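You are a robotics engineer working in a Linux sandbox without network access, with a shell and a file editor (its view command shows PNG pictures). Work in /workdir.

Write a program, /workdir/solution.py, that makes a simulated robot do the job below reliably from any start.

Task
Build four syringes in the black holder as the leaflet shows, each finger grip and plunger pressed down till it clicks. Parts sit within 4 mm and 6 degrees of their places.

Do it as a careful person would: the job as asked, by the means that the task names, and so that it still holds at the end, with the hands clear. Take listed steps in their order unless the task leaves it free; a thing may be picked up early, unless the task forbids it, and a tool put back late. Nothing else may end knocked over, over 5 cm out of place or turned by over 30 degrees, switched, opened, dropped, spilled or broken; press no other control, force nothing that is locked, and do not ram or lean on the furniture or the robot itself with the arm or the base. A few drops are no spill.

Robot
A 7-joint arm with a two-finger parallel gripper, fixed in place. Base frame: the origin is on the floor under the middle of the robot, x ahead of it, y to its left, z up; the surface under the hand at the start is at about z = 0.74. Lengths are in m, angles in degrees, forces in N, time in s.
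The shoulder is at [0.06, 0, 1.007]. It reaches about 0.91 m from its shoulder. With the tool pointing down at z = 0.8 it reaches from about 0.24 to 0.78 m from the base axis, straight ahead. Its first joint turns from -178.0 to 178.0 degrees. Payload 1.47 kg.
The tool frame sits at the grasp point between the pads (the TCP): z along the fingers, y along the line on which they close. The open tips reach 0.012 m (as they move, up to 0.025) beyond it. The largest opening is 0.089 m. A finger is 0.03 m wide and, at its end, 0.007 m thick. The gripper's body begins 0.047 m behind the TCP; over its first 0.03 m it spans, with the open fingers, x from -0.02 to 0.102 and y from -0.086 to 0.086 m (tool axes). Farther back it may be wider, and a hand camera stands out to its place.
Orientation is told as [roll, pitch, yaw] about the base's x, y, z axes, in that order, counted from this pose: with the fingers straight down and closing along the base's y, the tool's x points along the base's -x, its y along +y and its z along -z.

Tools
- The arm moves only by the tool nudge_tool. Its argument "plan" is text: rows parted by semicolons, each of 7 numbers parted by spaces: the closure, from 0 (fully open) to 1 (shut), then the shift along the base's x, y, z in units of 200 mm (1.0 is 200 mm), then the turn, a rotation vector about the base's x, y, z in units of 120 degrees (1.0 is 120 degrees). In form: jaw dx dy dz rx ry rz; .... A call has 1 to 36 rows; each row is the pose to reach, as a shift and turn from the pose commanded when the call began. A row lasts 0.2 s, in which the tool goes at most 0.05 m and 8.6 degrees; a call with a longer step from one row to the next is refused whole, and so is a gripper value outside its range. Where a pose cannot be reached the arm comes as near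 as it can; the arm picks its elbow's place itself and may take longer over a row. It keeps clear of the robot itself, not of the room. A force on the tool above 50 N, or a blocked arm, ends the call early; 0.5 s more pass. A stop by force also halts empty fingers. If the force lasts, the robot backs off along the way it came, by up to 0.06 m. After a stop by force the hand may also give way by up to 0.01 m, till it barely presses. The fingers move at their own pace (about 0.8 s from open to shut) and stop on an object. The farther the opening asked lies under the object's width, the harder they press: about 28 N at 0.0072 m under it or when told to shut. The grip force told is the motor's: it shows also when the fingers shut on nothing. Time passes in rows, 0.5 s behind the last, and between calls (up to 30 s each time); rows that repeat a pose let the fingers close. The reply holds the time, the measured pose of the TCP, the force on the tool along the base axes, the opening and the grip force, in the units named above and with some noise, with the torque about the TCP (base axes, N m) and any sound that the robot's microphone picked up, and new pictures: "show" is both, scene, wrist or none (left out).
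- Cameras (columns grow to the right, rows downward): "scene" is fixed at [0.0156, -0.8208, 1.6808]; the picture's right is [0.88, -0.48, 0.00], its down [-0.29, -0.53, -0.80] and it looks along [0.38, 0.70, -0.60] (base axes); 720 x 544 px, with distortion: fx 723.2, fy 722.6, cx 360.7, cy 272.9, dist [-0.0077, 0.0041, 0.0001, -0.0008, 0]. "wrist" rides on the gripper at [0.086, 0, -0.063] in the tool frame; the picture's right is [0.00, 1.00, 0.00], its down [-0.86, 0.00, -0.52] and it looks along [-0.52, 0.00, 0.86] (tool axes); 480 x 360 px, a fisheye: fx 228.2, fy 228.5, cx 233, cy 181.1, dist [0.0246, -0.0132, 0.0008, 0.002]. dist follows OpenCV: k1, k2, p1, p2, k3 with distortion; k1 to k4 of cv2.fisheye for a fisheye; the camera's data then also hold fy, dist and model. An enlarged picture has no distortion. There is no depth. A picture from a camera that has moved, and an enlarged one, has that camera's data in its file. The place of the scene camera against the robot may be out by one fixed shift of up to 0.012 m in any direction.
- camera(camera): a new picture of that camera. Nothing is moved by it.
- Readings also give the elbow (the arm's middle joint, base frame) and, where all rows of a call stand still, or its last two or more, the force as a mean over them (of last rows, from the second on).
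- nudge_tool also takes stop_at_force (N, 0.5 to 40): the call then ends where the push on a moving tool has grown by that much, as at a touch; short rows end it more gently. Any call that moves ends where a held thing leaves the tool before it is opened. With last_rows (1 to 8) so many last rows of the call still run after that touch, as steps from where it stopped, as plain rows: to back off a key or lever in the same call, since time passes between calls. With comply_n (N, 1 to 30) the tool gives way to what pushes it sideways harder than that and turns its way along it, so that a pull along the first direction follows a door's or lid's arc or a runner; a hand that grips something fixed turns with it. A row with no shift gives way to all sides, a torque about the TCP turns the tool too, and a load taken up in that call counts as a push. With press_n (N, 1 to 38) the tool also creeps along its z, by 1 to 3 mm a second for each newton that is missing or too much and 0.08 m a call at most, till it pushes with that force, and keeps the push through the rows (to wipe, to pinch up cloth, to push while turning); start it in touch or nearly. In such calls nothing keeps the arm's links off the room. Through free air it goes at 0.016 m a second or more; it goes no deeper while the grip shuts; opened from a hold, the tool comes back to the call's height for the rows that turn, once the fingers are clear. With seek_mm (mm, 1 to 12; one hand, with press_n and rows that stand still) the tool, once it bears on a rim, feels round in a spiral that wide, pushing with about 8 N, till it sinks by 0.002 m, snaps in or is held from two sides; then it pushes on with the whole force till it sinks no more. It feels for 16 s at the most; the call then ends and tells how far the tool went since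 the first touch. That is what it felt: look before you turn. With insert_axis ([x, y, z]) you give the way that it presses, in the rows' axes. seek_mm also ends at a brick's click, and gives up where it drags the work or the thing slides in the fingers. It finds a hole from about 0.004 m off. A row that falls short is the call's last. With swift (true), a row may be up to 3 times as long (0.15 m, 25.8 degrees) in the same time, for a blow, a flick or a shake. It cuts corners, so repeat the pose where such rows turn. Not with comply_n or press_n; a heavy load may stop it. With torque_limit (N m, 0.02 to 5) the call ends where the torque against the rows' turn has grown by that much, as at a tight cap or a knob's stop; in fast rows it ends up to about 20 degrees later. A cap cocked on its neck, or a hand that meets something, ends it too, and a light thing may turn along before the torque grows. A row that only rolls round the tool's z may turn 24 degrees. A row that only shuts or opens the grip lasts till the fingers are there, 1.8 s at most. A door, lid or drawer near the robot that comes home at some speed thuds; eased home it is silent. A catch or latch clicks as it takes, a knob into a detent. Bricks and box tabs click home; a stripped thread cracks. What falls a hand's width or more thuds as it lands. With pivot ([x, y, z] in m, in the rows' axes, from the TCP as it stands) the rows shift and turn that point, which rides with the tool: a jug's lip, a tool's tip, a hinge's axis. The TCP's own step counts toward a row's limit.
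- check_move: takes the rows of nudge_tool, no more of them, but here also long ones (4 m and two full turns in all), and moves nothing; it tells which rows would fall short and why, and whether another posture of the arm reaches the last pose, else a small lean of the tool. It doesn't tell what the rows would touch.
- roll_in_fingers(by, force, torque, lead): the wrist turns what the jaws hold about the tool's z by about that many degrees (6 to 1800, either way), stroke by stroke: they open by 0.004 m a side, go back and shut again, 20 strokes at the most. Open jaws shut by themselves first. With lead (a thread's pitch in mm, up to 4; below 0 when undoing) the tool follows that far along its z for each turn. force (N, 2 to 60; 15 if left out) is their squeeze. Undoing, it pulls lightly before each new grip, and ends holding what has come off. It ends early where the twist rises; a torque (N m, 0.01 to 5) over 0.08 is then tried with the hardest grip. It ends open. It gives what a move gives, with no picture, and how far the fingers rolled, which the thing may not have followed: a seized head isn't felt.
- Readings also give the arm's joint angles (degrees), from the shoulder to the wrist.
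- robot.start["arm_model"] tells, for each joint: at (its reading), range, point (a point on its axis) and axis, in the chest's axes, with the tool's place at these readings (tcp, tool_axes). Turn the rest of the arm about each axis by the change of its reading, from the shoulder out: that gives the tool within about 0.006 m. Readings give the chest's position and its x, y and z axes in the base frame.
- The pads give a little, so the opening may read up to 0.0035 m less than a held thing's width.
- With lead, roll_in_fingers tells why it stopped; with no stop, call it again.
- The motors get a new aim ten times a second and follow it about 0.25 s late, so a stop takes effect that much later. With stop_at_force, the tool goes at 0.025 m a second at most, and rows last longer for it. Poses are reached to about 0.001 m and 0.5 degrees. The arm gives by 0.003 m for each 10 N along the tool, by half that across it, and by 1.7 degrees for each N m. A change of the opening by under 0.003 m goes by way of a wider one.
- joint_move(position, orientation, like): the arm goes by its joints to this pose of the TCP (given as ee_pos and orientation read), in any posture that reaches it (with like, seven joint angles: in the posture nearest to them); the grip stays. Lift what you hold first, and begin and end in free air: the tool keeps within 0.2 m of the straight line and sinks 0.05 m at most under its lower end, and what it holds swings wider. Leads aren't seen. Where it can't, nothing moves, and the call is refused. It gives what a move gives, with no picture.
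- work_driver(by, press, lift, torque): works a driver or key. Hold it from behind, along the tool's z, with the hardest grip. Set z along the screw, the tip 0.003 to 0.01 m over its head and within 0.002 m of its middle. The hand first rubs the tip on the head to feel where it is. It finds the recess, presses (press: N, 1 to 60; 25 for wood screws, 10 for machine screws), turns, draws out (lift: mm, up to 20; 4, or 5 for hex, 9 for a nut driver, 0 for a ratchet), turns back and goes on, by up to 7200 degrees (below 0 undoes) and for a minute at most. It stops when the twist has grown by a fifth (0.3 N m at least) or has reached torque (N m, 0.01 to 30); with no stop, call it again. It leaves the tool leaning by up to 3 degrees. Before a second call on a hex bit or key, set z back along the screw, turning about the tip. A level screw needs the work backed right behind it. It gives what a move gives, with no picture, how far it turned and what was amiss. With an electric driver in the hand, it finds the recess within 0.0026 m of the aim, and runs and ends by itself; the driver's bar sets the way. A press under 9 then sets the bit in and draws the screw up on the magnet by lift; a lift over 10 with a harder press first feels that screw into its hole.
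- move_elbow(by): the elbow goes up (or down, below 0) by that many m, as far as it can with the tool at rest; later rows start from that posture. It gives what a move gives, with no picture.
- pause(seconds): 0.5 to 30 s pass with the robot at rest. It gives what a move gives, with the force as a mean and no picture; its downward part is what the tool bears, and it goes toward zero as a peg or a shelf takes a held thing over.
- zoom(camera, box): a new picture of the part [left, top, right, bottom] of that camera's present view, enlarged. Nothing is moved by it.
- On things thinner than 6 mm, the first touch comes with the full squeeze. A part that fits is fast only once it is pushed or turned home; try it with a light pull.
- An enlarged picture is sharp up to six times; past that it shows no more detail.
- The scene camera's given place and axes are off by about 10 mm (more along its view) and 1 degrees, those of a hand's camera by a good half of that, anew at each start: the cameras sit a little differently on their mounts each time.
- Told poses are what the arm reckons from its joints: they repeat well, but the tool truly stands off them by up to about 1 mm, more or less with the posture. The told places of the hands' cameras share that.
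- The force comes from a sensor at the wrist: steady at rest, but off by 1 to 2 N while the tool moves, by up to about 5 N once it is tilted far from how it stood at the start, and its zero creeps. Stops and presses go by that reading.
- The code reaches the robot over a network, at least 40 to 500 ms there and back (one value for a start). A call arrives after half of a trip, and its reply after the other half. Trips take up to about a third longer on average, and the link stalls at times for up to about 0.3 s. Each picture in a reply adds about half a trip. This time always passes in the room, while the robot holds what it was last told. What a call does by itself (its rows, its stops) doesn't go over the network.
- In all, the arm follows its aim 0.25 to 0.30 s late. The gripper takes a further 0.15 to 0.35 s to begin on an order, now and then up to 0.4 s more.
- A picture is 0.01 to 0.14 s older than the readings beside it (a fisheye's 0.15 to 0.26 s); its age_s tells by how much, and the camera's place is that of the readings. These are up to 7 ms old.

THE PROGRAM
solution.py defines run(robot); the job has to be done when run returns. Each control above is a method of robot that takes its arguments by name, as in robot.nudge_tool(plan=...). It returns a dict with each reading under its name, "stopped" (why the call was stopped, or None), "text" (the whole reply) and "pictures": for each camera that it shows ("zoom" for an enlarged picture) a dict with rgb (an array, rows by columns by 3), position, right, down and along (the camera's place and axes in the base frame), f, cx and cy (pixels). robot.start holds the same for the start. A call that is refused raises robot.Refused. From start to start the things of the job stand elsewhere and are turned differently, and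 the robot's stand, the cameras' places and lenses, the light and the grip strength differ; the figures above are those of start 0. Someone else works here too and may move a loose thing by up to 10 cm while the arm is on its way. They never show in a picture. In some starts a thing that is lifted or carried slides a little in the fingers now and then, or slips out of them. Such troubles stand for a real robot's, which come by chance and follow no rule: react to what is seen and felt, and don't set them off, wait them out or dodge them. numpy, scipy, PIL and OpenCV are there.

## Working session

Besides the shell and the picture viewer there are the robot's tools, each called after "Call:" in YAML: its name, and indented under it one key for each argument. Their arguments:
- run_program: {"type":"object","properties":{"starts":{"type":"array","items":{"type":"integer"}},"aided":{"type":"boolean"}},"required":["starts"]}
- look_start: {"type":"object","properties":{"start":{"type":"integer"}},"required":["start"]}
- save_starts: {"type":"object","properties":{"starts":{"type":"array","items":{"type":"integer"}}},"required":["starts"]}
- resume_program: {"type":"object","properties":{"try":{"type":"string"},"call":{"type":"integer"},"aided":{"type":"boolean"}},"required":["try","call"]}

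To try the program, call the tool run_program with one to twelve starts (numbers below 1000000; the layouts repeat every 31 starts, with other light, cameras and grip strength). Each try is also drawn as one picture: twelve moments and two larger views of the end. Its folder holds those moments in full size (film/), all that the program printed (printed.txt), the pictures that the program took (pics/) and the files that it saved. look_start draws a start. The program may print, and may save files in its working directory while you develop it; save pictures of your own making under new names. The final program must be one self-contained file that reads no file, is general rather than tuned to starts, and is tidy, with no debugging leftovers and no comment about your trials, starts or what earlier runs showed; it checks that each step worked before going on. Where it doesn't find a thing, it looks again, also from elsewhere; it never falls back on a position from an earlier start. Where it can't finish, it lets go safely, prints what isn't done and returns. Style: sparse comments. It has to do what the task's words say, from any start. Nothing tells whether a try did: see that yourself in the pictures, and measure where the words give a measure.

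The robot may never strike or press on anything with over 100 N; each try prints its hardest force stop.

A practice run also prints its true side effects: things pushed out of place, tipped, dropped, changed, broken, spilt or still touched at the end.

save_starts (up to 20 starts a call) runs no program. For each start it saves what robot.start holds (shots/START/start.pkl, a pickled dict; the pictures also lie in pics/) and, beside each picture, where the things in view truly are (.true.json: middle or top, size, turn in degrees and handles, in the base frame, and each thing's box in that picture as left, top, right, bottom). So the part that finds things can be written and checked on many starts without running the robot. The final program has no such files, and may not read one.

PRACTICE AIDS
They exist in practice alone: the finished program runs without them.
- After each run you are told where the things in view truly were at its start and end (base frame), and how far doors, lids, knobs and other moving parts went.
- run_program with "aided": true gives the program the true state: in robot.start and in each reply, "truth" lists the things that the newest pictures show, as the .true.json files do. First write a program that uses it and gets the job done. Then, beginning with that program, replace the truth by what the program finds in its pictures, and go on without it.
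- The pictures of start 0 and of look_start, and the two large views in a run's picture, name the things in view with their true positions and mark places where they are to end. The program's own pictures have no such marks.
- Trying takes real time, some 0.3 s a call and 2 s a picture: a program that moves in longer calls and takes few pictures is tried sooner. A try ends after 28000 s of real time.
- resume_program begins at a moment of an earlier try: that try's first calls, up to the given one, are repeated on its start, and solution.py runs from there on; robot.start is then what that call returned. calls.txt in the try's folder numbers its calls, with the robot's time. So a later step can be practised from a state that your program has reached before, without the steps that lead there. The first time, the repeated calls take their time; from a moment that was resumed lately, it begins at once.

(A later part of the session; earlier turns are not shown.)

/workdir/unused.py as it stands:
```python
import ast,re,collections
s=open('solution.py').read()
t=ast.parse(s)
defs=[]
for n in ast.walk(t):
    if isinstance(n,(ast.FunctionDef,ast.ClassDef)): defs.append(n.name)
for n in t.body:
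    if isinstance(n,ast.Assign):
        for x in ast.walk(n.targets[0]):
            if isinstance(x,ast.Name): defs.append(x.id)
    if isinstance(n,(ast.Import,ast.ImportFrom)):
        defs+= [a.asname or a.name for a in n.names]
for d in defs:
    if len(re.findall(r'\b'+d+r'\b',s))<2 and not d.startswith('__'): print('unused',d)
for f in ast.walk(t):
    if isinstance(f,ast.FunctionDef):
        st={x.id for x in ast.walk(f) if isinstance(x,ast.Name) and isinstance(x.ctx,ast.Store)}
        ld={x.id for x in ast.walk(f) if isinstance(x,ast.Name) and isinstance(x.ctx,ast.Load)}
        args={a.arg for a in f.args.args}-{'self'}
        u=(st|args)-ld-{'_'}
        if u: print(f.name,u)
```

```bash
cd /workdir && ls -la src_v3 src_v3/src src | head -50; diff -r src src_v3/src && echo same_as_nested; cat src/*.py > solution.py; cp solution.py final_c.py; diff final_b.py solution.py; wc solution.py; awk 'length > 120 {print FILENAME": "FNR": "length}' solution.py; python3 unused.py; grep -n "open(\|pickle\|truth\|imwrite\|\.save(\|print(" solution.py
```

```text
src:
total 120
drwxr-xr-x  2 agent agent  4096 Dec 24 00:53 .
drwxr-xr-x 13 agent agent  4096 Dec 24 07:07 ..
-rw-r--r--  1 agent agent  6362 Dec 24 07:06 a_geometry.py
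-rw-r--r--  1 agent agent 17070 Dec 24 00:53 b_view.py
-rw-r--r--  1 agent agent 13694 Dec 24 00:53 c_find.py
-rw-r--r--  1 agent agent  9321 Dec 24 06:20 d_arm.py
-rw-r--r--  1 agent agent  7346 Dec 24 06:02 e_move.py
-rw-r--r--  1 agent agent 10003 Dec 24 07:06 f_parts.py
-rw-r--r--  1 agent agent 11891 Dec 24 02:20 g_bench.py
-rw-r--r--  1 agent agent  6657 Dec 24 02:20 h_plan.py
-rw-r--r--  1 agent agent 13906 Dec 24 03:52 i_job.py

src_v3:
total 124
drwxr-xr-x  3 agent agent  4096 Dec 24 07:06 .
drwxr-xr-x 13 agent agent  4096 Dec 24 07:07 ..
-rw-r--r--  1 agent agent  6362 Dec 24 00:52 a_geometry.py
-rw-r--r--  1 agent agent 17082 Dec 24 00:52 b_view.py
-rw-r--r--  1 agent agent 13596 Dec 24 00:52 c_find.py
-rw-r--r--  1 agent agent  8706 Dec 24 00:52 d_arm.py
-rw-r--r--  1 agent agent  6047 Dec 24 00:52 e_move.py
-rw-r--r--  1 agent agent 10003 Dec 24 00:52 f_parts.py
-rw-r--r--  1 agent agent 11907 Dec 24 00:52 g_bench.py
-rw-r--r--  1 agent agent  5761 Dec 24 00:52 h_plan.py
-rw-r--r--  1 agent agent 13567 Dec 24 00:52 i_job.py
drwxr-xr-x  2 agent agent  4096 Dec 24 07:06 src

src_v3/src:
total 120
drwxr-xr-x 2 agent agent  4096 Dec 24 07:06 .
drwxr-xr-x 3 agent agent  4096 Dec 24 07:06 ..
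-rw-r--r-- 1 agent agent  6420 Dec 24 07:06 a_geometry.py
-rw-r--r-- 1 agent agent 17070 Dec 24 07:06 b_view.py
-rw-r--r-- 1 agent agent 13694 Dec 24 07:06 c_find.py
-rw-r--r-- 1 agent agent  9321 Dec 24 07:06 d_arm.py
-rw-r--r-- 1 agent agent  7346 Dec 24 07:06 e_move.py
-rw-r--r-- 1 agent agent 10562 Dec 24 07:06 f_parts.py
-rw-r--r-- 1 agent agent 11891 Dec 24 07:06 g_bench.py
-rw-r--r-- 1 agent agent  6657 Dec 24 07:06 h_plan.py
-rw-r--r-- 1 agent agent 13906 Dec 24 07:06 i_job.py
diff -r src/a_geometry.py src_v3/src/a_geometry.py
30c30
< MAX_STEPS, MAX_SETBACKS = 200, 40
---
> MAX_STEPS, MAX_SETBACKS = 300, 20
111a112,115
> def grid(*ticks):
>     return np.stack(np.meshgrid(*ticks, indexing="ij"), -1).reshape(-1, len(ticks))
> 
> 
114,116c118,119
<     ticks = [np.linspace(a, b, 1 + int(np.ceil(abs(b - a) / spacing))) for a, b in zip(low, high)]
<     grid = np.stack(np.meshgrid(*ticks), -1).reshape(-1, 3)
<     return grid[(np.isclose(grid, low) | np.isclose(grid, high)).any(1)]
---
>     points = grid(*[np.linspace(a, b, 1 + int(np.ceil(abs(b - a) / spacing))) for a, b in zip(low, high)])
>     return points[(np.isclose(points, low) | np.isclose(points, high)).any(1)]
diff -r src/f_parts.py src_v3/src/f_parts.py
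93c93,100
<         yield pinches(2 * self.radius, (0.06, 0.045, 0.075, 0.033, 0.085), (-90, -75, 75, 90), [(0, 0.007, 0)], spins)
---
>         corners = [(side * x, depth, cost) for side in (-1, 1)
>                    for x, depth, cost in ((0.009, 0.004, 0), (0.011, 0.0025, 2))]
>         for swings, pads in (((75, 90), [(0, 0.007, 0)]), (range(45, 136, 15), corners)):
>             width, poses, costs = pinches(2 * self.radius, (0.06, 0.045, 0.075, 0.033, 0.085),
>                                           np.outer((-1, 1), swings).ravel(), pads, spins)
>             x, y, z = apply(poses, circle(self.head, self.length, 24)).T
>             on_head = ((np.abs(x) < 0.016) & (np.abs(y) > width / 2) & (z < finger_reach(width) + 0.002)).any(0)
>             yield width, poses[~on_head], costs[~on_head]
150c157,158
<         return np.array((0.006, 0.006, 0.002, 0.005, 0.005, 0.5) if self.stands(table) else (0.006,) * 3 + (0.12, 0.12, 0.5))
---
>         rise, lean = (0.002, 0.005) if self.stands(table) else (0.006, 0.12)
>         return np.array((0.006, 0.006, rise, lean, lean, 0.5))
30c30
< MAX_STEPS, MAX_SETBACKS = 300, 20
---
> MAX_STEPS, MAX_SETBACKS = 200, 40
112,115d111
< def grid(*ticks):
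<     return np.stack(np.meshgrid(*ticks, indexing="ij"), -1).reshape(-1, len(ticks))
< 
< 
118,119c114,116
<     points = grid(*[np.linspace(a, b, 1 + int(np.ceil(abs(b - a) / spacing))) for a, b in zip(low, high)])
<     return points[(np.isclose(points, low) | np.isclose(points, high)).any(1)]
---
>     ticks = [np.linspace(a, b, 1 + int(np.ceil(abs(b - a) / spacing))) for a, b in zip(low, high)]
>     grid = np.stack(np.meshgrid(*ticks), -1).reshape(-1, 3)
>     return grid[(np.isclose(grid, low) | np.isclose(grid, high)).any(1)]
829a827,837
>     def eased(self, joints, places):
>         """Tool poses at the places, turned so that the arm keeps its posture and comes off its limits."""
>         poses, (low, high) = [], self.limits.T
>         for place in places:
>             tool, points, axes = self.forward(joints)
>             slopes = np.cross(axes, tool[:3, 3] - points).T
>             ease = np.clip(np.clip(joints, low + 0.6, high - 0.6) - joints, -0.06, 0.06)
>             joints = joints + ease + np.linalg.pinv(slopes) @ (place - tool[:3, 3] - slopes @ ease)
>             poses.append(frame(place, self.forward(joints)[0][:3, :3]))
>         return poses
> 
876,877c884,885
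<             off = np.linalg.norm(self.pose[:3, 3] - rows[-1, :3, 3])
<             if self.reading["stopped"] or (off > 0.004 and np.linalg.norm(self.reading["wrist_force"]) < 3):
---
>             short = any(np.linalg.norm(twist_between(self.pose, rows[-1]).reshape(2, 3), axis=1) > (0.004, 0.06))
>             if self.reading["stopped"] or (short and np.linalg.norm(self.reading["wrist_force"]) < 3):
1058a1067,1077
>     def work_free(self, goal):
>         """Gets the hand from a joint's limit up to a place, however it has to turn."""
>         body, start = self.body(), self.aim[:3, 3]
>         least = min(0.004, self.space(self.aim, body)) - 0.001
>         for share in (0, 0.3, 1):
>             corners = [frame(start), frame(start + (goal - start) * (share, share, 1)), frame(goal)]
>             poses = self.kinematics.eased(self.joints, between(corners, 0.02)[1:, :3, 3])
>             if self.space(np.array(poses), body).min() > least:
>                 self.follow(poses, stop_at_force=15)
>                 return
> 
1064c1083,1084
<         self.cross(home)
---
>         if not self.cross(home):
>             self.work_free(home[:3, 3])
1171,1178c1191
<         corners = [(side * x, depth, cost) for side in (-1, 1)
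<                    for x, depth, cost in ((0.009, 0.004, 0), (0.011, 0.0025, 2))]
<         for swings, pads in (((75, 90), [(0, 0.007, 0)]), (range(45, 136, 15), corners)):
<             width, poses, costs = pinches(2 * self.radius, (0.06, 0.045, 0.075, 0.033, 0.085),
<                                           np.outer((-1, 1), swings).ravel(), pads, spins)
<             x, y, z = apply(poses, circle(self.head, self.length, 24)).T
<             on_head = ((np.abs(x) < 0.016) & (np.abs(y) > width / 2) & (z < finger_reach(width) + 0.002)).any(0)
<             yield width, poses[~on_head], costs[~on_head]
---
>         yield pinches(2 * self.radius, (0.06, 0.045, 0.075, 0.033, 0.085), (-90, -75, 75, 90), [(0, 0.007, 0)], spins)
1235,1236c1248
<         rise, lean = (0.002, 0.005) if self.stands(table) else (0.006, 0.12)
<         return np.array((0.006, 0.006, rise, lean, lean, 0.5))
---
>         return np.array((0.006, 0.006, 0.002, 0.005, 0.005, 0.5) if self.stands(table) else (0.006,) * 3 + (0.12, 0.12, 0.5))
 1968 11188 96250 solution.py
solution.py: 1248: 125
unused run
unused map_open
unused map_grey
unused map_orange
unused map_brown
unused map_blue
unused map_dark
unused map_pale
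unused map_edges
unused map_lines
unused map_wide_lines
orient {'views'}
find {'views'}
fit_seated {'table'}
find {'sharp'}
ups {'hold'}
find {'sharp'}
249:    def map_open(self):
1936:            print(f"Setback: {trouble}.")
1962:        print("Not done: " + "; ".join(faults) + "." if faults else "All four syringes are built.")
```

```bash
cd /workdir && cp src_v3/src/*.py src/ && rm -rf src_v4 && cp -r src src_v4 && cat src/*.py > solution.py && cp solution.py final_c.py; diff final_b.py solution.py; wc solution.py; awk 'length > 120 {print FILENAME": "FNR": "length}' solution.py; python3 unused.py; python3 -m pyflakes solution.py 2>&1 | head; ls; ls tries 2>/dev/null | tail -3
```

```text
829a830,840
>     def eased(self, joints, places):
>         """Tool poses at the places, turned so that the arm keeps its posture and comes off its limits."""
>         poses, (low, high) = [], self.limits.T
>         for place in places:
>             tool, points, axes = self.forward(joints)
>             slopes = np.cross(axes, tool[:3, 3] - points).T
>             ease = np.clip(np.clip(joints, low + 0.6, high - 0.6) - joints, -0.06, 0.06)
>             joints = joints + ease + np.linalg.pinv(slopes) @ (place - tool[:3, 3] - slopes @ ease)
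>             poses.append(frame(place, self.forward(joints)[0][:3, :3]))
>         return poses
> 
876,877c887,888
<             off = np.linalg.norm(self.pose[:3, 3] - rows[-1, :3, 3])
<             if self.reading["stopped"] or (off > 0.004 and np.linalg.norm(self.reading["wrist_force"]) < 3):
---
>             short = any(np.linalg.norm(twist_between(self.pose, rows[-1]).reshape(2, 3), axis=1) > (0.004, 0.06))
>             if self.reading["stopped"] or (short and np.linalg.norm(self.reading["wrist_force"]) < 3):
1058a1070,1080
>     def work_free(self, goal):
>         """Gets the hand from a joint's limit up to a place, however it has to turn."""
>         body, start = self.body(), self.aim[:3, 3]
>         least = min(0.004, self.space(self.aim, body)) - 0.001
>         for share in (0, 0.3, 1):
>             corners = [frame(start), frame(start + (goal - start) * (share, share, 1)), frame(goal)]
>             poses = self.kinematics.eased(self.joints, between(corners, 0.02)[1:, :3, 3])
>             if self.space(np.array(poses), body).min() > least:
>                 self.follow(poses, stop_at_force=15)
>                 return
> 
1064c1086,1087
<         self.cross(home)
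---
>         if not self.cross(home):
>             self.work_free(home[:3, 3])
 1979 11255 96867 solution.py
unused run
unused map_open
unused map_grey
unused map_orange
unused map_brown
unused map_blue
unused map_dark
unused map_pale
unused map_edges
unused map_lines
unused map_wide_lines
orient {'views'}
find {'views'}
fit_seated {'table'}
find {'sharp'}
ups {'hold'}
find {'sharp'}
python3.13: No module named pyflakes
base.py
collect.py
data.py
dev1.py
dev10.py
dev11.py
dev12.py
dev13.py
dev14.py
dev15.py
dev16.py
dev17.py
dev18.py
dev19.py
dev2.py
dev20.py
dev21.py
dev22.py
dev23.py
dev24.py
dev25.py
dev26.py
dev27.py
dev28.py
dev29.py
dev3.py
dev30.py
dev31.py
dev32.py
dev33.py
dev34.py
dev35.py
dev36.py
dev37.py
dev38.py
dev39.py
dev4.py
dev40.py
dev41.py
dev42.py
dev43.py
dev44.py
dev45.py
dev46.py
dev47.py
dev48.py
dev49.py
dev5.py
dev50.py
dev51.py
dev52.py
dev53.py
dev54.py
dev6.py
dev60.py
dev61.py
dev62.py
dev63.py
dev7.py
dev8.py
dev9.py
devcorner.py
devdump.py
devflip.py
devinject.py
devstuck.py
devstuck2.py
devtail.py
devturn.py
final_a.py
final_b.py
final_c.py
fits.pkl
h0.npy
lib.py
mapload.py
maps
mk.sh
o1.txt
o2.txt
par.sh
pics
pl.pkl
runs
rv.py
seated.pkl
sheet.py
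shots
show.sh
sides.pkl
solution.py
src
src_v1
src_v2
src_v3
src_v4
start0
top.log
unused.py
v
```

```bash
cd /workdir && sed -n 1,420p solution.py
```

```text
"""Builds four syringes in the holder: barrels, then finger grips, then plungers."""
import collections
import contextlib
import itertools
from functools import partial

import cv2
import numpy as np
from scipy.spatial.transform import Rotation

RNG = np.random.default_rng(0)
X, Y, Z = np.eye(3)
DOWN = np.diag([-1.0, 1.0, -1.0])

# Sizes in metres. A barrel's or plunger's frame sits at its tip, z along it;
# a grip's in the middle of its underside, x along its wings; the holder's on the table.
TABLE, CEILING = 0.74, 0.16
SOCKETS = (-0.160, -0.095, 0.095, 0.160)
PLATE, SOCKET_TOP, SOCKET_R = 0.008, 0.064, 0.018
BARREL_LEN, BARREL_R, FLANGE_R = 0.107, 0.0113, 0.016
RINGS = 0.0315 + 0.00882 * np.arange(9) - 0.00025 * (np.arange(9) % 2)
GRIP_R, WING, GRIP_H, GRIP_SINK = 0.0195, 0.029, 0.010, 0.005
PLUNGER_LEN, DISC_R, PLUNGER_SEAT = 0.110, 0.0125, 0.027
MIDDLE, GRIP_MIDDLE = BARREL_LEN / 2 * Z, GRIP_H / 2 * Z
BARREL_PROFILE = np.array([(0.0, 0.003), (0.003, 0.005), (0.026, BARREL_R), (0.104, FLANGE_R), (BARREL_LEN, FLANGE_R)])
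RACK_FLOOR = 0.012
LEAFLET_LEAN = np.array([0.458, 0.0, 0.889])
MAX_OPEN, MAX_LEAN, HOVER = 0.089, 1.1, 0.05
LENS = np.array([0.086, 0.0, -0.063])
MAX_STEPS, MAX_SETBACKS = 300, 20


class Trouble(Exception):
    """A step went wrong and has to be tried afresh."""


# ---------------------------------------------------------------- geometry

def unit(v):
    v = np.asarray(v, float)
    return v / (np.linalg.norm(v, axis=-1, keepdims=True) + 1e-12)


def turn(vector):
    return Rotation.from_rotvec(vector).as_matrix()


def turn_of(matrix):
    return Rotation.from_matrix(matrix).as_rotvec()


def wrap(angle):
    return (angle + np.pi) % (2 * np.pi) - np.pi


def angle_between(a, b):
    return np.arccos(np.clip((unit(a) * unit(b)).sum(-1), -1, 1))


def frame(position=(0, 0, 0), axes=np.eye(3)):
    position, axes = np.asarray(position, float), np.asarray(axes, float)
    pose = np.zeros(np.broadcast_shapes(position.shape[:-1], axes.shape[:-2]) + (4, 4))
    pose[..., :3, :3], pose[..., :3, 3], pose[..., 3, 3] = axes, position, 1
    return pose


def axes_along(z):
    """Axes whose z is the given direction, reached by the shortest turn."""
    z = unit(z)
    side = np.cross(Z, z) + 1e-9 * X
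    return turn(unit(side) * np.arctan2(np.linalg.norm(side, axis=-1), z[..., 2])[..., None])


def apply(pose, points):
    points = np.asarray(points, float)
    if points.ndim == 1:
        return pose[..., :3, :3] @ points + pose[..., :3, 3]
    return points @ np.swapaxes(pose[..., :3, :3], -1, -2) + pose[..., None, :3, 3]


def shifted(pose, shift):
    return frame(pose[..., :3, 3] + shift, pose[..., :3, :3])


def twisted(pose, twist, pivot):
    """The pose shifted by twist[:3] and turned by twist[3:] about a point of its own."""
    axes = turn(twist[..., 3:6]) @ pose[..., :3, :3]
    return frame(apply(pose, pivot) + twist[..., :3] - axes @ pivot, axes)


def twist_between(start, goal):
    return np.append(goal[:3, 3] - start[:3, 3], turn_of(goal[:3, :3] @ start[:3, :3].T))


def backed(tool, distance):
    return tool @ frame(-distance * Z)


def heading(v):
    return np.arctan2(v[..., 1], v[..., 0])


def circle(radius, z, count=48):
    a = np.linspace(0, 2 * np.pi, count, endpoint=False)
    return np.column_stack([radius * np.cos(a), radius * np.sin(a), np.full(count, z)])


def revolved(profile, count=16):
    return np.vstack([circle(radius, level, count) for level, radius in profile])


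def grid(*ticks):
    return np.stack(np.meshgrid(*ticks, indexing="ij"), -1).reshape(-1, len(ticks))


def box_points(low, high, spacing):
    """Points on the surface of a box."""
    points = grid(*[np.linspace(a, b, 1 + int(np.ceil(abs(b - a) / spacing))) for a, b in zip(low, high)])
    return points[(np.isclose(points, low) | np.isclose(points, high)).any(1)]


class Solid:
    """A box (three half sizes) or a cylinder (radius, half height) to keep clear of."""

    def __init__(self, pose, middle, half, margin):
        self.inverse = np.linalg.inv(pose @ frame(middle))
        self.half, self.margin = np.array(half, float), margin

    def room(self, points):
        p = np.abs(self.inverse[:3, :3] @ points.T + self.inverse[:3, 3:])
        if len(self.half) == 2:
            p = np.array([np.hypot(p[0], p[1]), p[2]])
        p -= self.half[:, None]
        return np.linalg.norm(np.maximum(p, 0), axis=0) + np.minimum(p.max(0), 0) - self.margin


def room(solids, points):
    """The distance of each point from the nearest solid, up to 0.1 m."""
    flat = points.reshape(-1, 3)
    least, low, high = np.full(len(flat), 0.1), flat.min(0), flat.max(0)
    for solid in solids:
        if solid.room((low + high)[None] / 2)[0] < np.linalg.norm(high - low) / 2 + 0.1:
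            least = np.minimum(least, solid.room(flat))
    return least.reshape(points.shape[:-1])


def finger_reach(width):
    """How far the fingertips stand out beyond the TCP; they swing on 55 mm links."""
    return np.sqrt(0.055 ** 2 - (0.0355 - (MAX_OPEN - width) / 2) ** 2) - 0.030


def finger_blocks(width):
    y, z = width / 2, finger_reach(width)
    blocks = [((-0.016, y, z - 0.045), (0.016, y + 0.007, z)),
              ((-0.009, y + 0.007, z - 0.045), (0.009, y + 0.015, z - 0.016)),
              ((-0.015, y + 0.003, z - 0.062), (0.015, y + 0.024, z - 0.039)),
              ((-0.012, y + 0.015, z - 0.085), (0.012, y + 0.046, z - 0.052))]
    return blocks + [((a[0], -b[1], a[2]), (b[0], -a[1], b[2])) for a, b in blocks]


BODY_BLOCKS = [((-0.023, -0.052, -0.085), (0.023, 0.052, -0.047)),
               ((-0.033, -0.052, -0.130), (0.033, 0.052, -0.085)),
               ((-0.060, -0.030, -0.140), (-0.030, 0.030, -0.088)),
               ((0.070, -0.016, -0.092), (0.105, 0.016, -0.047)),
               ((0.030, -0.006, -0.115), (0.085, 0.006, -0.075)),
               ((-0.045, -0.045, -0.200), (0.045, 0.045, -0.130))]
BODY_POINTS = np.vstack([box_points(np.array(a) - 0.004, np.array(b) + 0.004, 0.02) for a, b in BODY_BLOCKS]
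                        + [circle(r, z, 12) for r, z in ((0.06, -0.2), (0.075, -0.25), (0.06, -0.31))])


def hand_points(*widths):
    """Points on the hand, with the fingers at each of the given openings."""
    blocks = [block for width in widths for block in finger_blocks(width)]
    return np.vstack([box_points(a, b, 0.011 if b[2] > 0 else 0.018) for a, b in blocks] + [BODY_POINTS])


# ---------------------------------------------------------------- pictures

class View:
    """A picture of the hand camera. `mount` is its error: shift, turn and focal scale."""

    def __init__(self, picture, mount, tool, width):
        self.picture, self.mount, self.tool, self.width = picture, mount, tool, width
        self.rgb = np.asarray(picture["rgb"], np.uint8)
        self.told_axes = np.column_stack([picture[k] for k in ("right", "down", "along")])
        self.focal = np.array([picture["f"], picture.get("fy", picture["f"])], float)
        self.centre = np.array([picture["cx"], picture["cy"]], float)
        self.dist = picture["dist"] if picture.get("model") == "fisheye" else None
        self.maps, self.mask = {}, "open"

    @property
    def eye(self):
        return self.picture["position"] + self.told_axes @ self.mount[:3]

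    @property
    def axes(self):
        return self.told_axes @ cv2.Rodrigues(self.mount[3:6].copy())[0]

    def bent(self, angle):
        return angle * np.polyval([*self.dist[3::-1], 1], angle * angle)

    def pixel_of(self, d):
        if self.dist is None:
            plane = d[..., :2] / np.maximum(d[..., 2:], 1e-3)
        else:
            r = np.hypot(d[..., :1], d[..., 1:2]) + 1e-9
            plane = d[..., :2] / r * self.bent(np.minimum(np.arctan2(r, d[..., 2:]), 1.5))
        return plane * self.focal * (1 + self.mount[6]) + self.centre

    def direction_of(self, pixels):
        plane = (pixels - self.centre) / (self.focal * (1 + self.mount[6]))
        if self.dist is None:
            return unit(np.concatenate([plane, np.ones_like(plane[..., :1])], -1))
        r = np.linalg.norm(plane, axis=-1, keepdims=True) + 1e-9
        angle = r * r / self.bent(r)
        return np.concatenate([plane / r * np.sin(angle), np.cos(angle)], -1)

    def project(self, points):
        return self.pixel_of((points - self.eye) @ self.axes)

    def rays(self, pixels):
        return self.direction_of(pixels) @ self.axes.T

    def on_level(self, pixels, z):
        rays = self.rays(pixels)
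        return self.eye + rays * ((z - self.eye[2]) / np.minimum(rays[..., 2], -0.05))[..., None]

    def whole(self, name):
        if name not in self.maps:
            self.maps[name] = getattr(self, "map_" + name)()
        return self.maps[name]

    def read(self, name, pixels):
        image = self.whole(name)
        flat = np.clip(pixels, -9, 9999).astype(np.float32).reshape(-1, 2)
        values = cv2.remap(image, np.resize(flat, (len(flat) // 1000 + 1, 1000, 2)), None, cv2.INTER_LINEAR)
        return values.reshape((-1,) + image.shape[2:])[:len(flat)].reshape(pixels.shape[:-1] + image.shape[2:])

    def sees(self, pixels):
        return self.read(self.mask, pixels) > 0

    def erase(self, signal, points):
        """Takes a thing that has been found out of the picture."""
        cv2.fillConvexPoly(self.whole(signal), cv2.convexHull(self.project(points).astype(np.int32)), (0, 0))

    def map_filled(self):
        filled = np.array(self.picture.get("filled", np.ones(self.rgb.shape[:2], np.uint8)), np.uint8)
        if self.dist is not None:
            filled &= cv2.circle(np.zeros_like(filled), self.centre.astype(int), int(1.07 * self.focal[0]), 1, -1)
        return filled

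    def map_open(self):
        """1 where the picture shows the room, 0 on the hand and outside the lens's circle."""
        seen = self.map_filled()
        for low, high in finger_blocks(self.width) + BODY_BLOCKS[:1]:
            pixels = self.project(apply(self.tool, box_points(np.array(low) - 4e-4, np.array(high) + 4e-4, 0.01)))
            cv2.fillConvexPoly(seen, cv2.convexHull(np.clip(pixels, -2e4, 2e4).astype(np.int32)), 0)
        return cv2.erode(seen, np.ones((5, 5)), borderValue=0)

    def map_grey(self):
        pixels = self.rgb[::3, ::3][self.whole("open")[::3, ::3] > 0]
        top = pixels.max(1, initial=0)
        grey = pixels[(pixels.min(1, initial=255) > 0.68 * top) & (top > 50) & (top < 250)]
        return np.median(grey, 0) if len(grey) > 100 else np.full(3, 128)

    def even(self, channel):
        """A colour channel relative to the picture's usual grey."""
        return cv2.GaussianBlur(self.rgb[..., channel] / np.float32(self.whole("grey")[channel]), (0, 0), 0.6)

    def warmth(self):
        red, blue = self.even(0), self.even(2)
        return (red - blue) / (red + blue + 0.15)

    def map_orange(self):
        return np.clip(self.warmth() / 0.5, 0, 1)

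    def map_brown(self):
        return np.clip((self.warmth() - 0.08) / 0.2, 0, 1)

    def map_blue(self):
        return np.clip(-self.warmth() / 0.4, 0, 1)

    def map_dark(self):
        return np.clip(1 - np.maximum(self.even(0), self.even(2)), -0.1, 1)

    def map_pale(self):
        return np.log(np.minimum(self.even(0), self.even(2)) + 0.1)

    def map_edges(self):
        """Edges, as vectors at twice the angle of their normals."""
        x, y = (cv2.Sobel(np.log(self.even(0) + 0.15), -1, *order, scale=0.125) for order in ((1, 0), (0, 1)))
        return np.dstack([x * x - y * y, 2 * x * y]) * (self.whole("open") / (x * x + y * y + 0.0004))[..., None]

    def map_lines(self):
        """Thin dark lines, told like the edges."""
        dents = cv2.morphologyEx(np.log(self.even(0) + 0.15), cv2.MORPH_BLACKHAT, np.ones((7, 7)))
        dents = cv2.GaussianBlur(dents, (0, 0), 0.9)
        xx, yy, xy = (cv2.Sobel(dents, -1, *order, scale=-0.25) for order in ((2, 0), (0, 2), (1, 1)))
        lines = np.dstack([xx - yy, 2 * xy])
        lines *= ((xx + yy > 0) * self.whole("open") / (np.hypot(xx - yy, 2 * xy) + 0.03))[..., None]
        return lines

    def map_wide_lines(self):
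        return cv2.GaussianBlur(self.whole("lines"), (0, 0), 1.5) * 1.8


def stitched(whole, tiles, scale):
    """The enlarged tiles of one fisheye view, joined to a sharper fisheye view."""
    size = tuple(int(n * scale) for n in whole.rgb.shape[1::-1])
    rays = whole.rays(np.dstack(np.indices(whole.rgb.shape[:2])[::-1]).astype(float))
    total, weight = np.zeros(size[::-1] + (3,), np.uint8), np.zeros(size[::-1], np.float32)
    for tile in sorted(tiles, key=lambda tile: tile.focal[0]):
        pixels = tile.pixel_of(rays @ tile.axes).astype(np.float32)
        inside = (pixels > 0).all(2) & (pixels < tile.rgb.shape[1::-1]).all(2)
        coarse = cv2.remap(tile.rgb, pixels, None, cv2.INTER_LINEAR)
        gain = np.median((whole.rgb[inside] + 1.0) / (coarse[inside] + 1.0), 0)
        left, top, width, height = cv2.boundingRect(inside.astype(np.uint8))
        pixels = cv2.resize(pixels[top:top + height, left:left + width], None, fx=scale, fy=scale)
        part = np.s_[top * scale:(top + height) * scale, left * scale:(left + width) * scale]
        depth = np.minimum(pixels - 2, np.float32(tile.rgb.shape[1::-1]) - 3 - pixels).min(2)
        share = np.where(weight[part] > 0, np.clip(depth / 20, 0, 1), depth > 0).astype(np.float32)
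        evened = np.clip(tile.rgb * gain, 0, 255).astype(np.uint8)
        total[part] = cv2.blendLinear(cv2.remap(evened, pixels, None, cv2.INTER_CUBIC), total[part], share, 1 - share)
        weight[part] += share
    (f, fy), (cx, cy) = whole.focal * scale, (whole.centre + 0.5) * scale - 0.5
    picture = dict(whole.picture, rgb=total, f=f, fy=fy, cx=cx, cy=cy, filled=weight > 0)
    return View(picture, whole.mount, whole.tool, whole.width)


# ---------------------------------------------------------------- searching by score

def climb(score, pose, spread, pivot, rounds=12, count=200, shrink=0.75):
    """Random search round a pose, in shrinking steps."""
    spread, best = np.array(spread, float), score(pose[None])[0]
    for _ in range(rounds):
        twists = RNG.normal(size=(count, 6)) * spread * RNG.uniform(0.2, 1, (count, 1))
        trials = twisted(pose, twists, pivot)
        values = score(trials)
        mean = twisted(pose, twists[np.argsort(-values)[:count // 20]].mean(0), pivot)
        for trial, value in ((trials[values.argmax()], values.max()), (mean, score(mean[None])[0])):
            if value > best:
                pose, best = trial, value
        spread *= shrink
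    return pose, best


def distinct(finds, pivot, apart, least):
    kept = []
    for pose, value in sorted(finds, key=lambda find: -find[1]):
        if value > least and all(np.linalg.norm(apply(pose, pivot) - apply(p, pivot)) > apart for p, _ in kept):
            kept.append((pose, value))
    return kept


def search(score, seeds, spread, pivot, apart, starts, least, **effort):
    """Climbs from the best seeds; gives (pose, score) of the distinct finds, best first."""
    if not len(seeds):
        return []
    values = np.concatenate([score(seeds[i:i + 1000]) for i in range(0, len(seeds), 1000)])
    places, finds = apply(seeds, pivot), []
    while len(finds) < starts and np.isfinite(values.max()):
        i = values.argmax()
        finds.append(climb(score, seeds[i], spread, pivot, **effort))
        values[np.linalg.norm(places - places[i], axis=1) < apart / 2] = -np.inf
    return distinct(finds, pivot, apart, least)


def sifted(finds, score, views, signal, hull, least=0.15):
    """The finds that still score when the better ones are taken out of the pictures."""
    kept = []
    while finds and finds[0][1] > least:
        kept.append(finds[0])
        for view in views:
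            view.erase(signal, apply(kept[-1][0], hull))
        finds = sorted(((pose, score(pose[None])[0]) for pose, _ in finds[1:]), key=lambda find: -find[1])
    for view in views:
        view.maps.clear()
    return kept


def contrast(views, signal, inner, outer):
    """Scores poses by how much more of a signal their inner probes show than their outer ones."""
    probes = np.vstack([inner, outer])

    def score(poses):
        points = apply(poses, probes)
        total = weight = 0
        for view in views:
            pixels = view.project(points)
            values, seen = view.read(signal, pixels), view.sees(pixels)
            seen = seen[:, :len(inner)] & seen[:, len(inner):]
            total = total + (seen * np.clip(values[:, :len(inner)] - values[:, len(inner):], -0.6, 0.6)).sum(1)
            weight = weight + seen.sum(1)
        return total / (weight + 0.3 * len(inner))
    return score


def spots(views, signal, least, z, count):
    """Random places on a level where the views show a signal."""
    places = [np.zeros((0, 3))]
    for view in views:
        rows, columns = np.nonzero((view.whole(signal) > least) & (view.whole("open") > 0))
        places.append(view.on_level(np.column_stack([columns, rows]).astype(float), z))
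    places = np.vstack(places)
    places = places[(np.hypot(places[:, 0], places[:, 1]) < 1.25) & (places[:, 0] > 0.1)]
    return places[RNG.integers(len(places), size=count)] if len(places) else places


def flat_seeds(places, anchors):
    """Level poses, turned at random, with one of their anchors on each place."""
    axes = turn(RNG.uniform(-np.pi, np.pi, (len(places), 1)) * Z)
    anchors = np.asarray(anchors, float)[RNG.integers(len(anchors), size=len(places))]
    return frame(places - (axes @ anchors[..., None])[..., 0], axes)


# ---------------------------------------------------------------- fitting outlines

def rounded_box(low, high, radius):
    ways = unit([w for w in itertools.product((-1, 0, 1), repeat=3) if any(w)])
    corners = box_points(np.array(low) + radius, np.array(high) - radius, 1)
```

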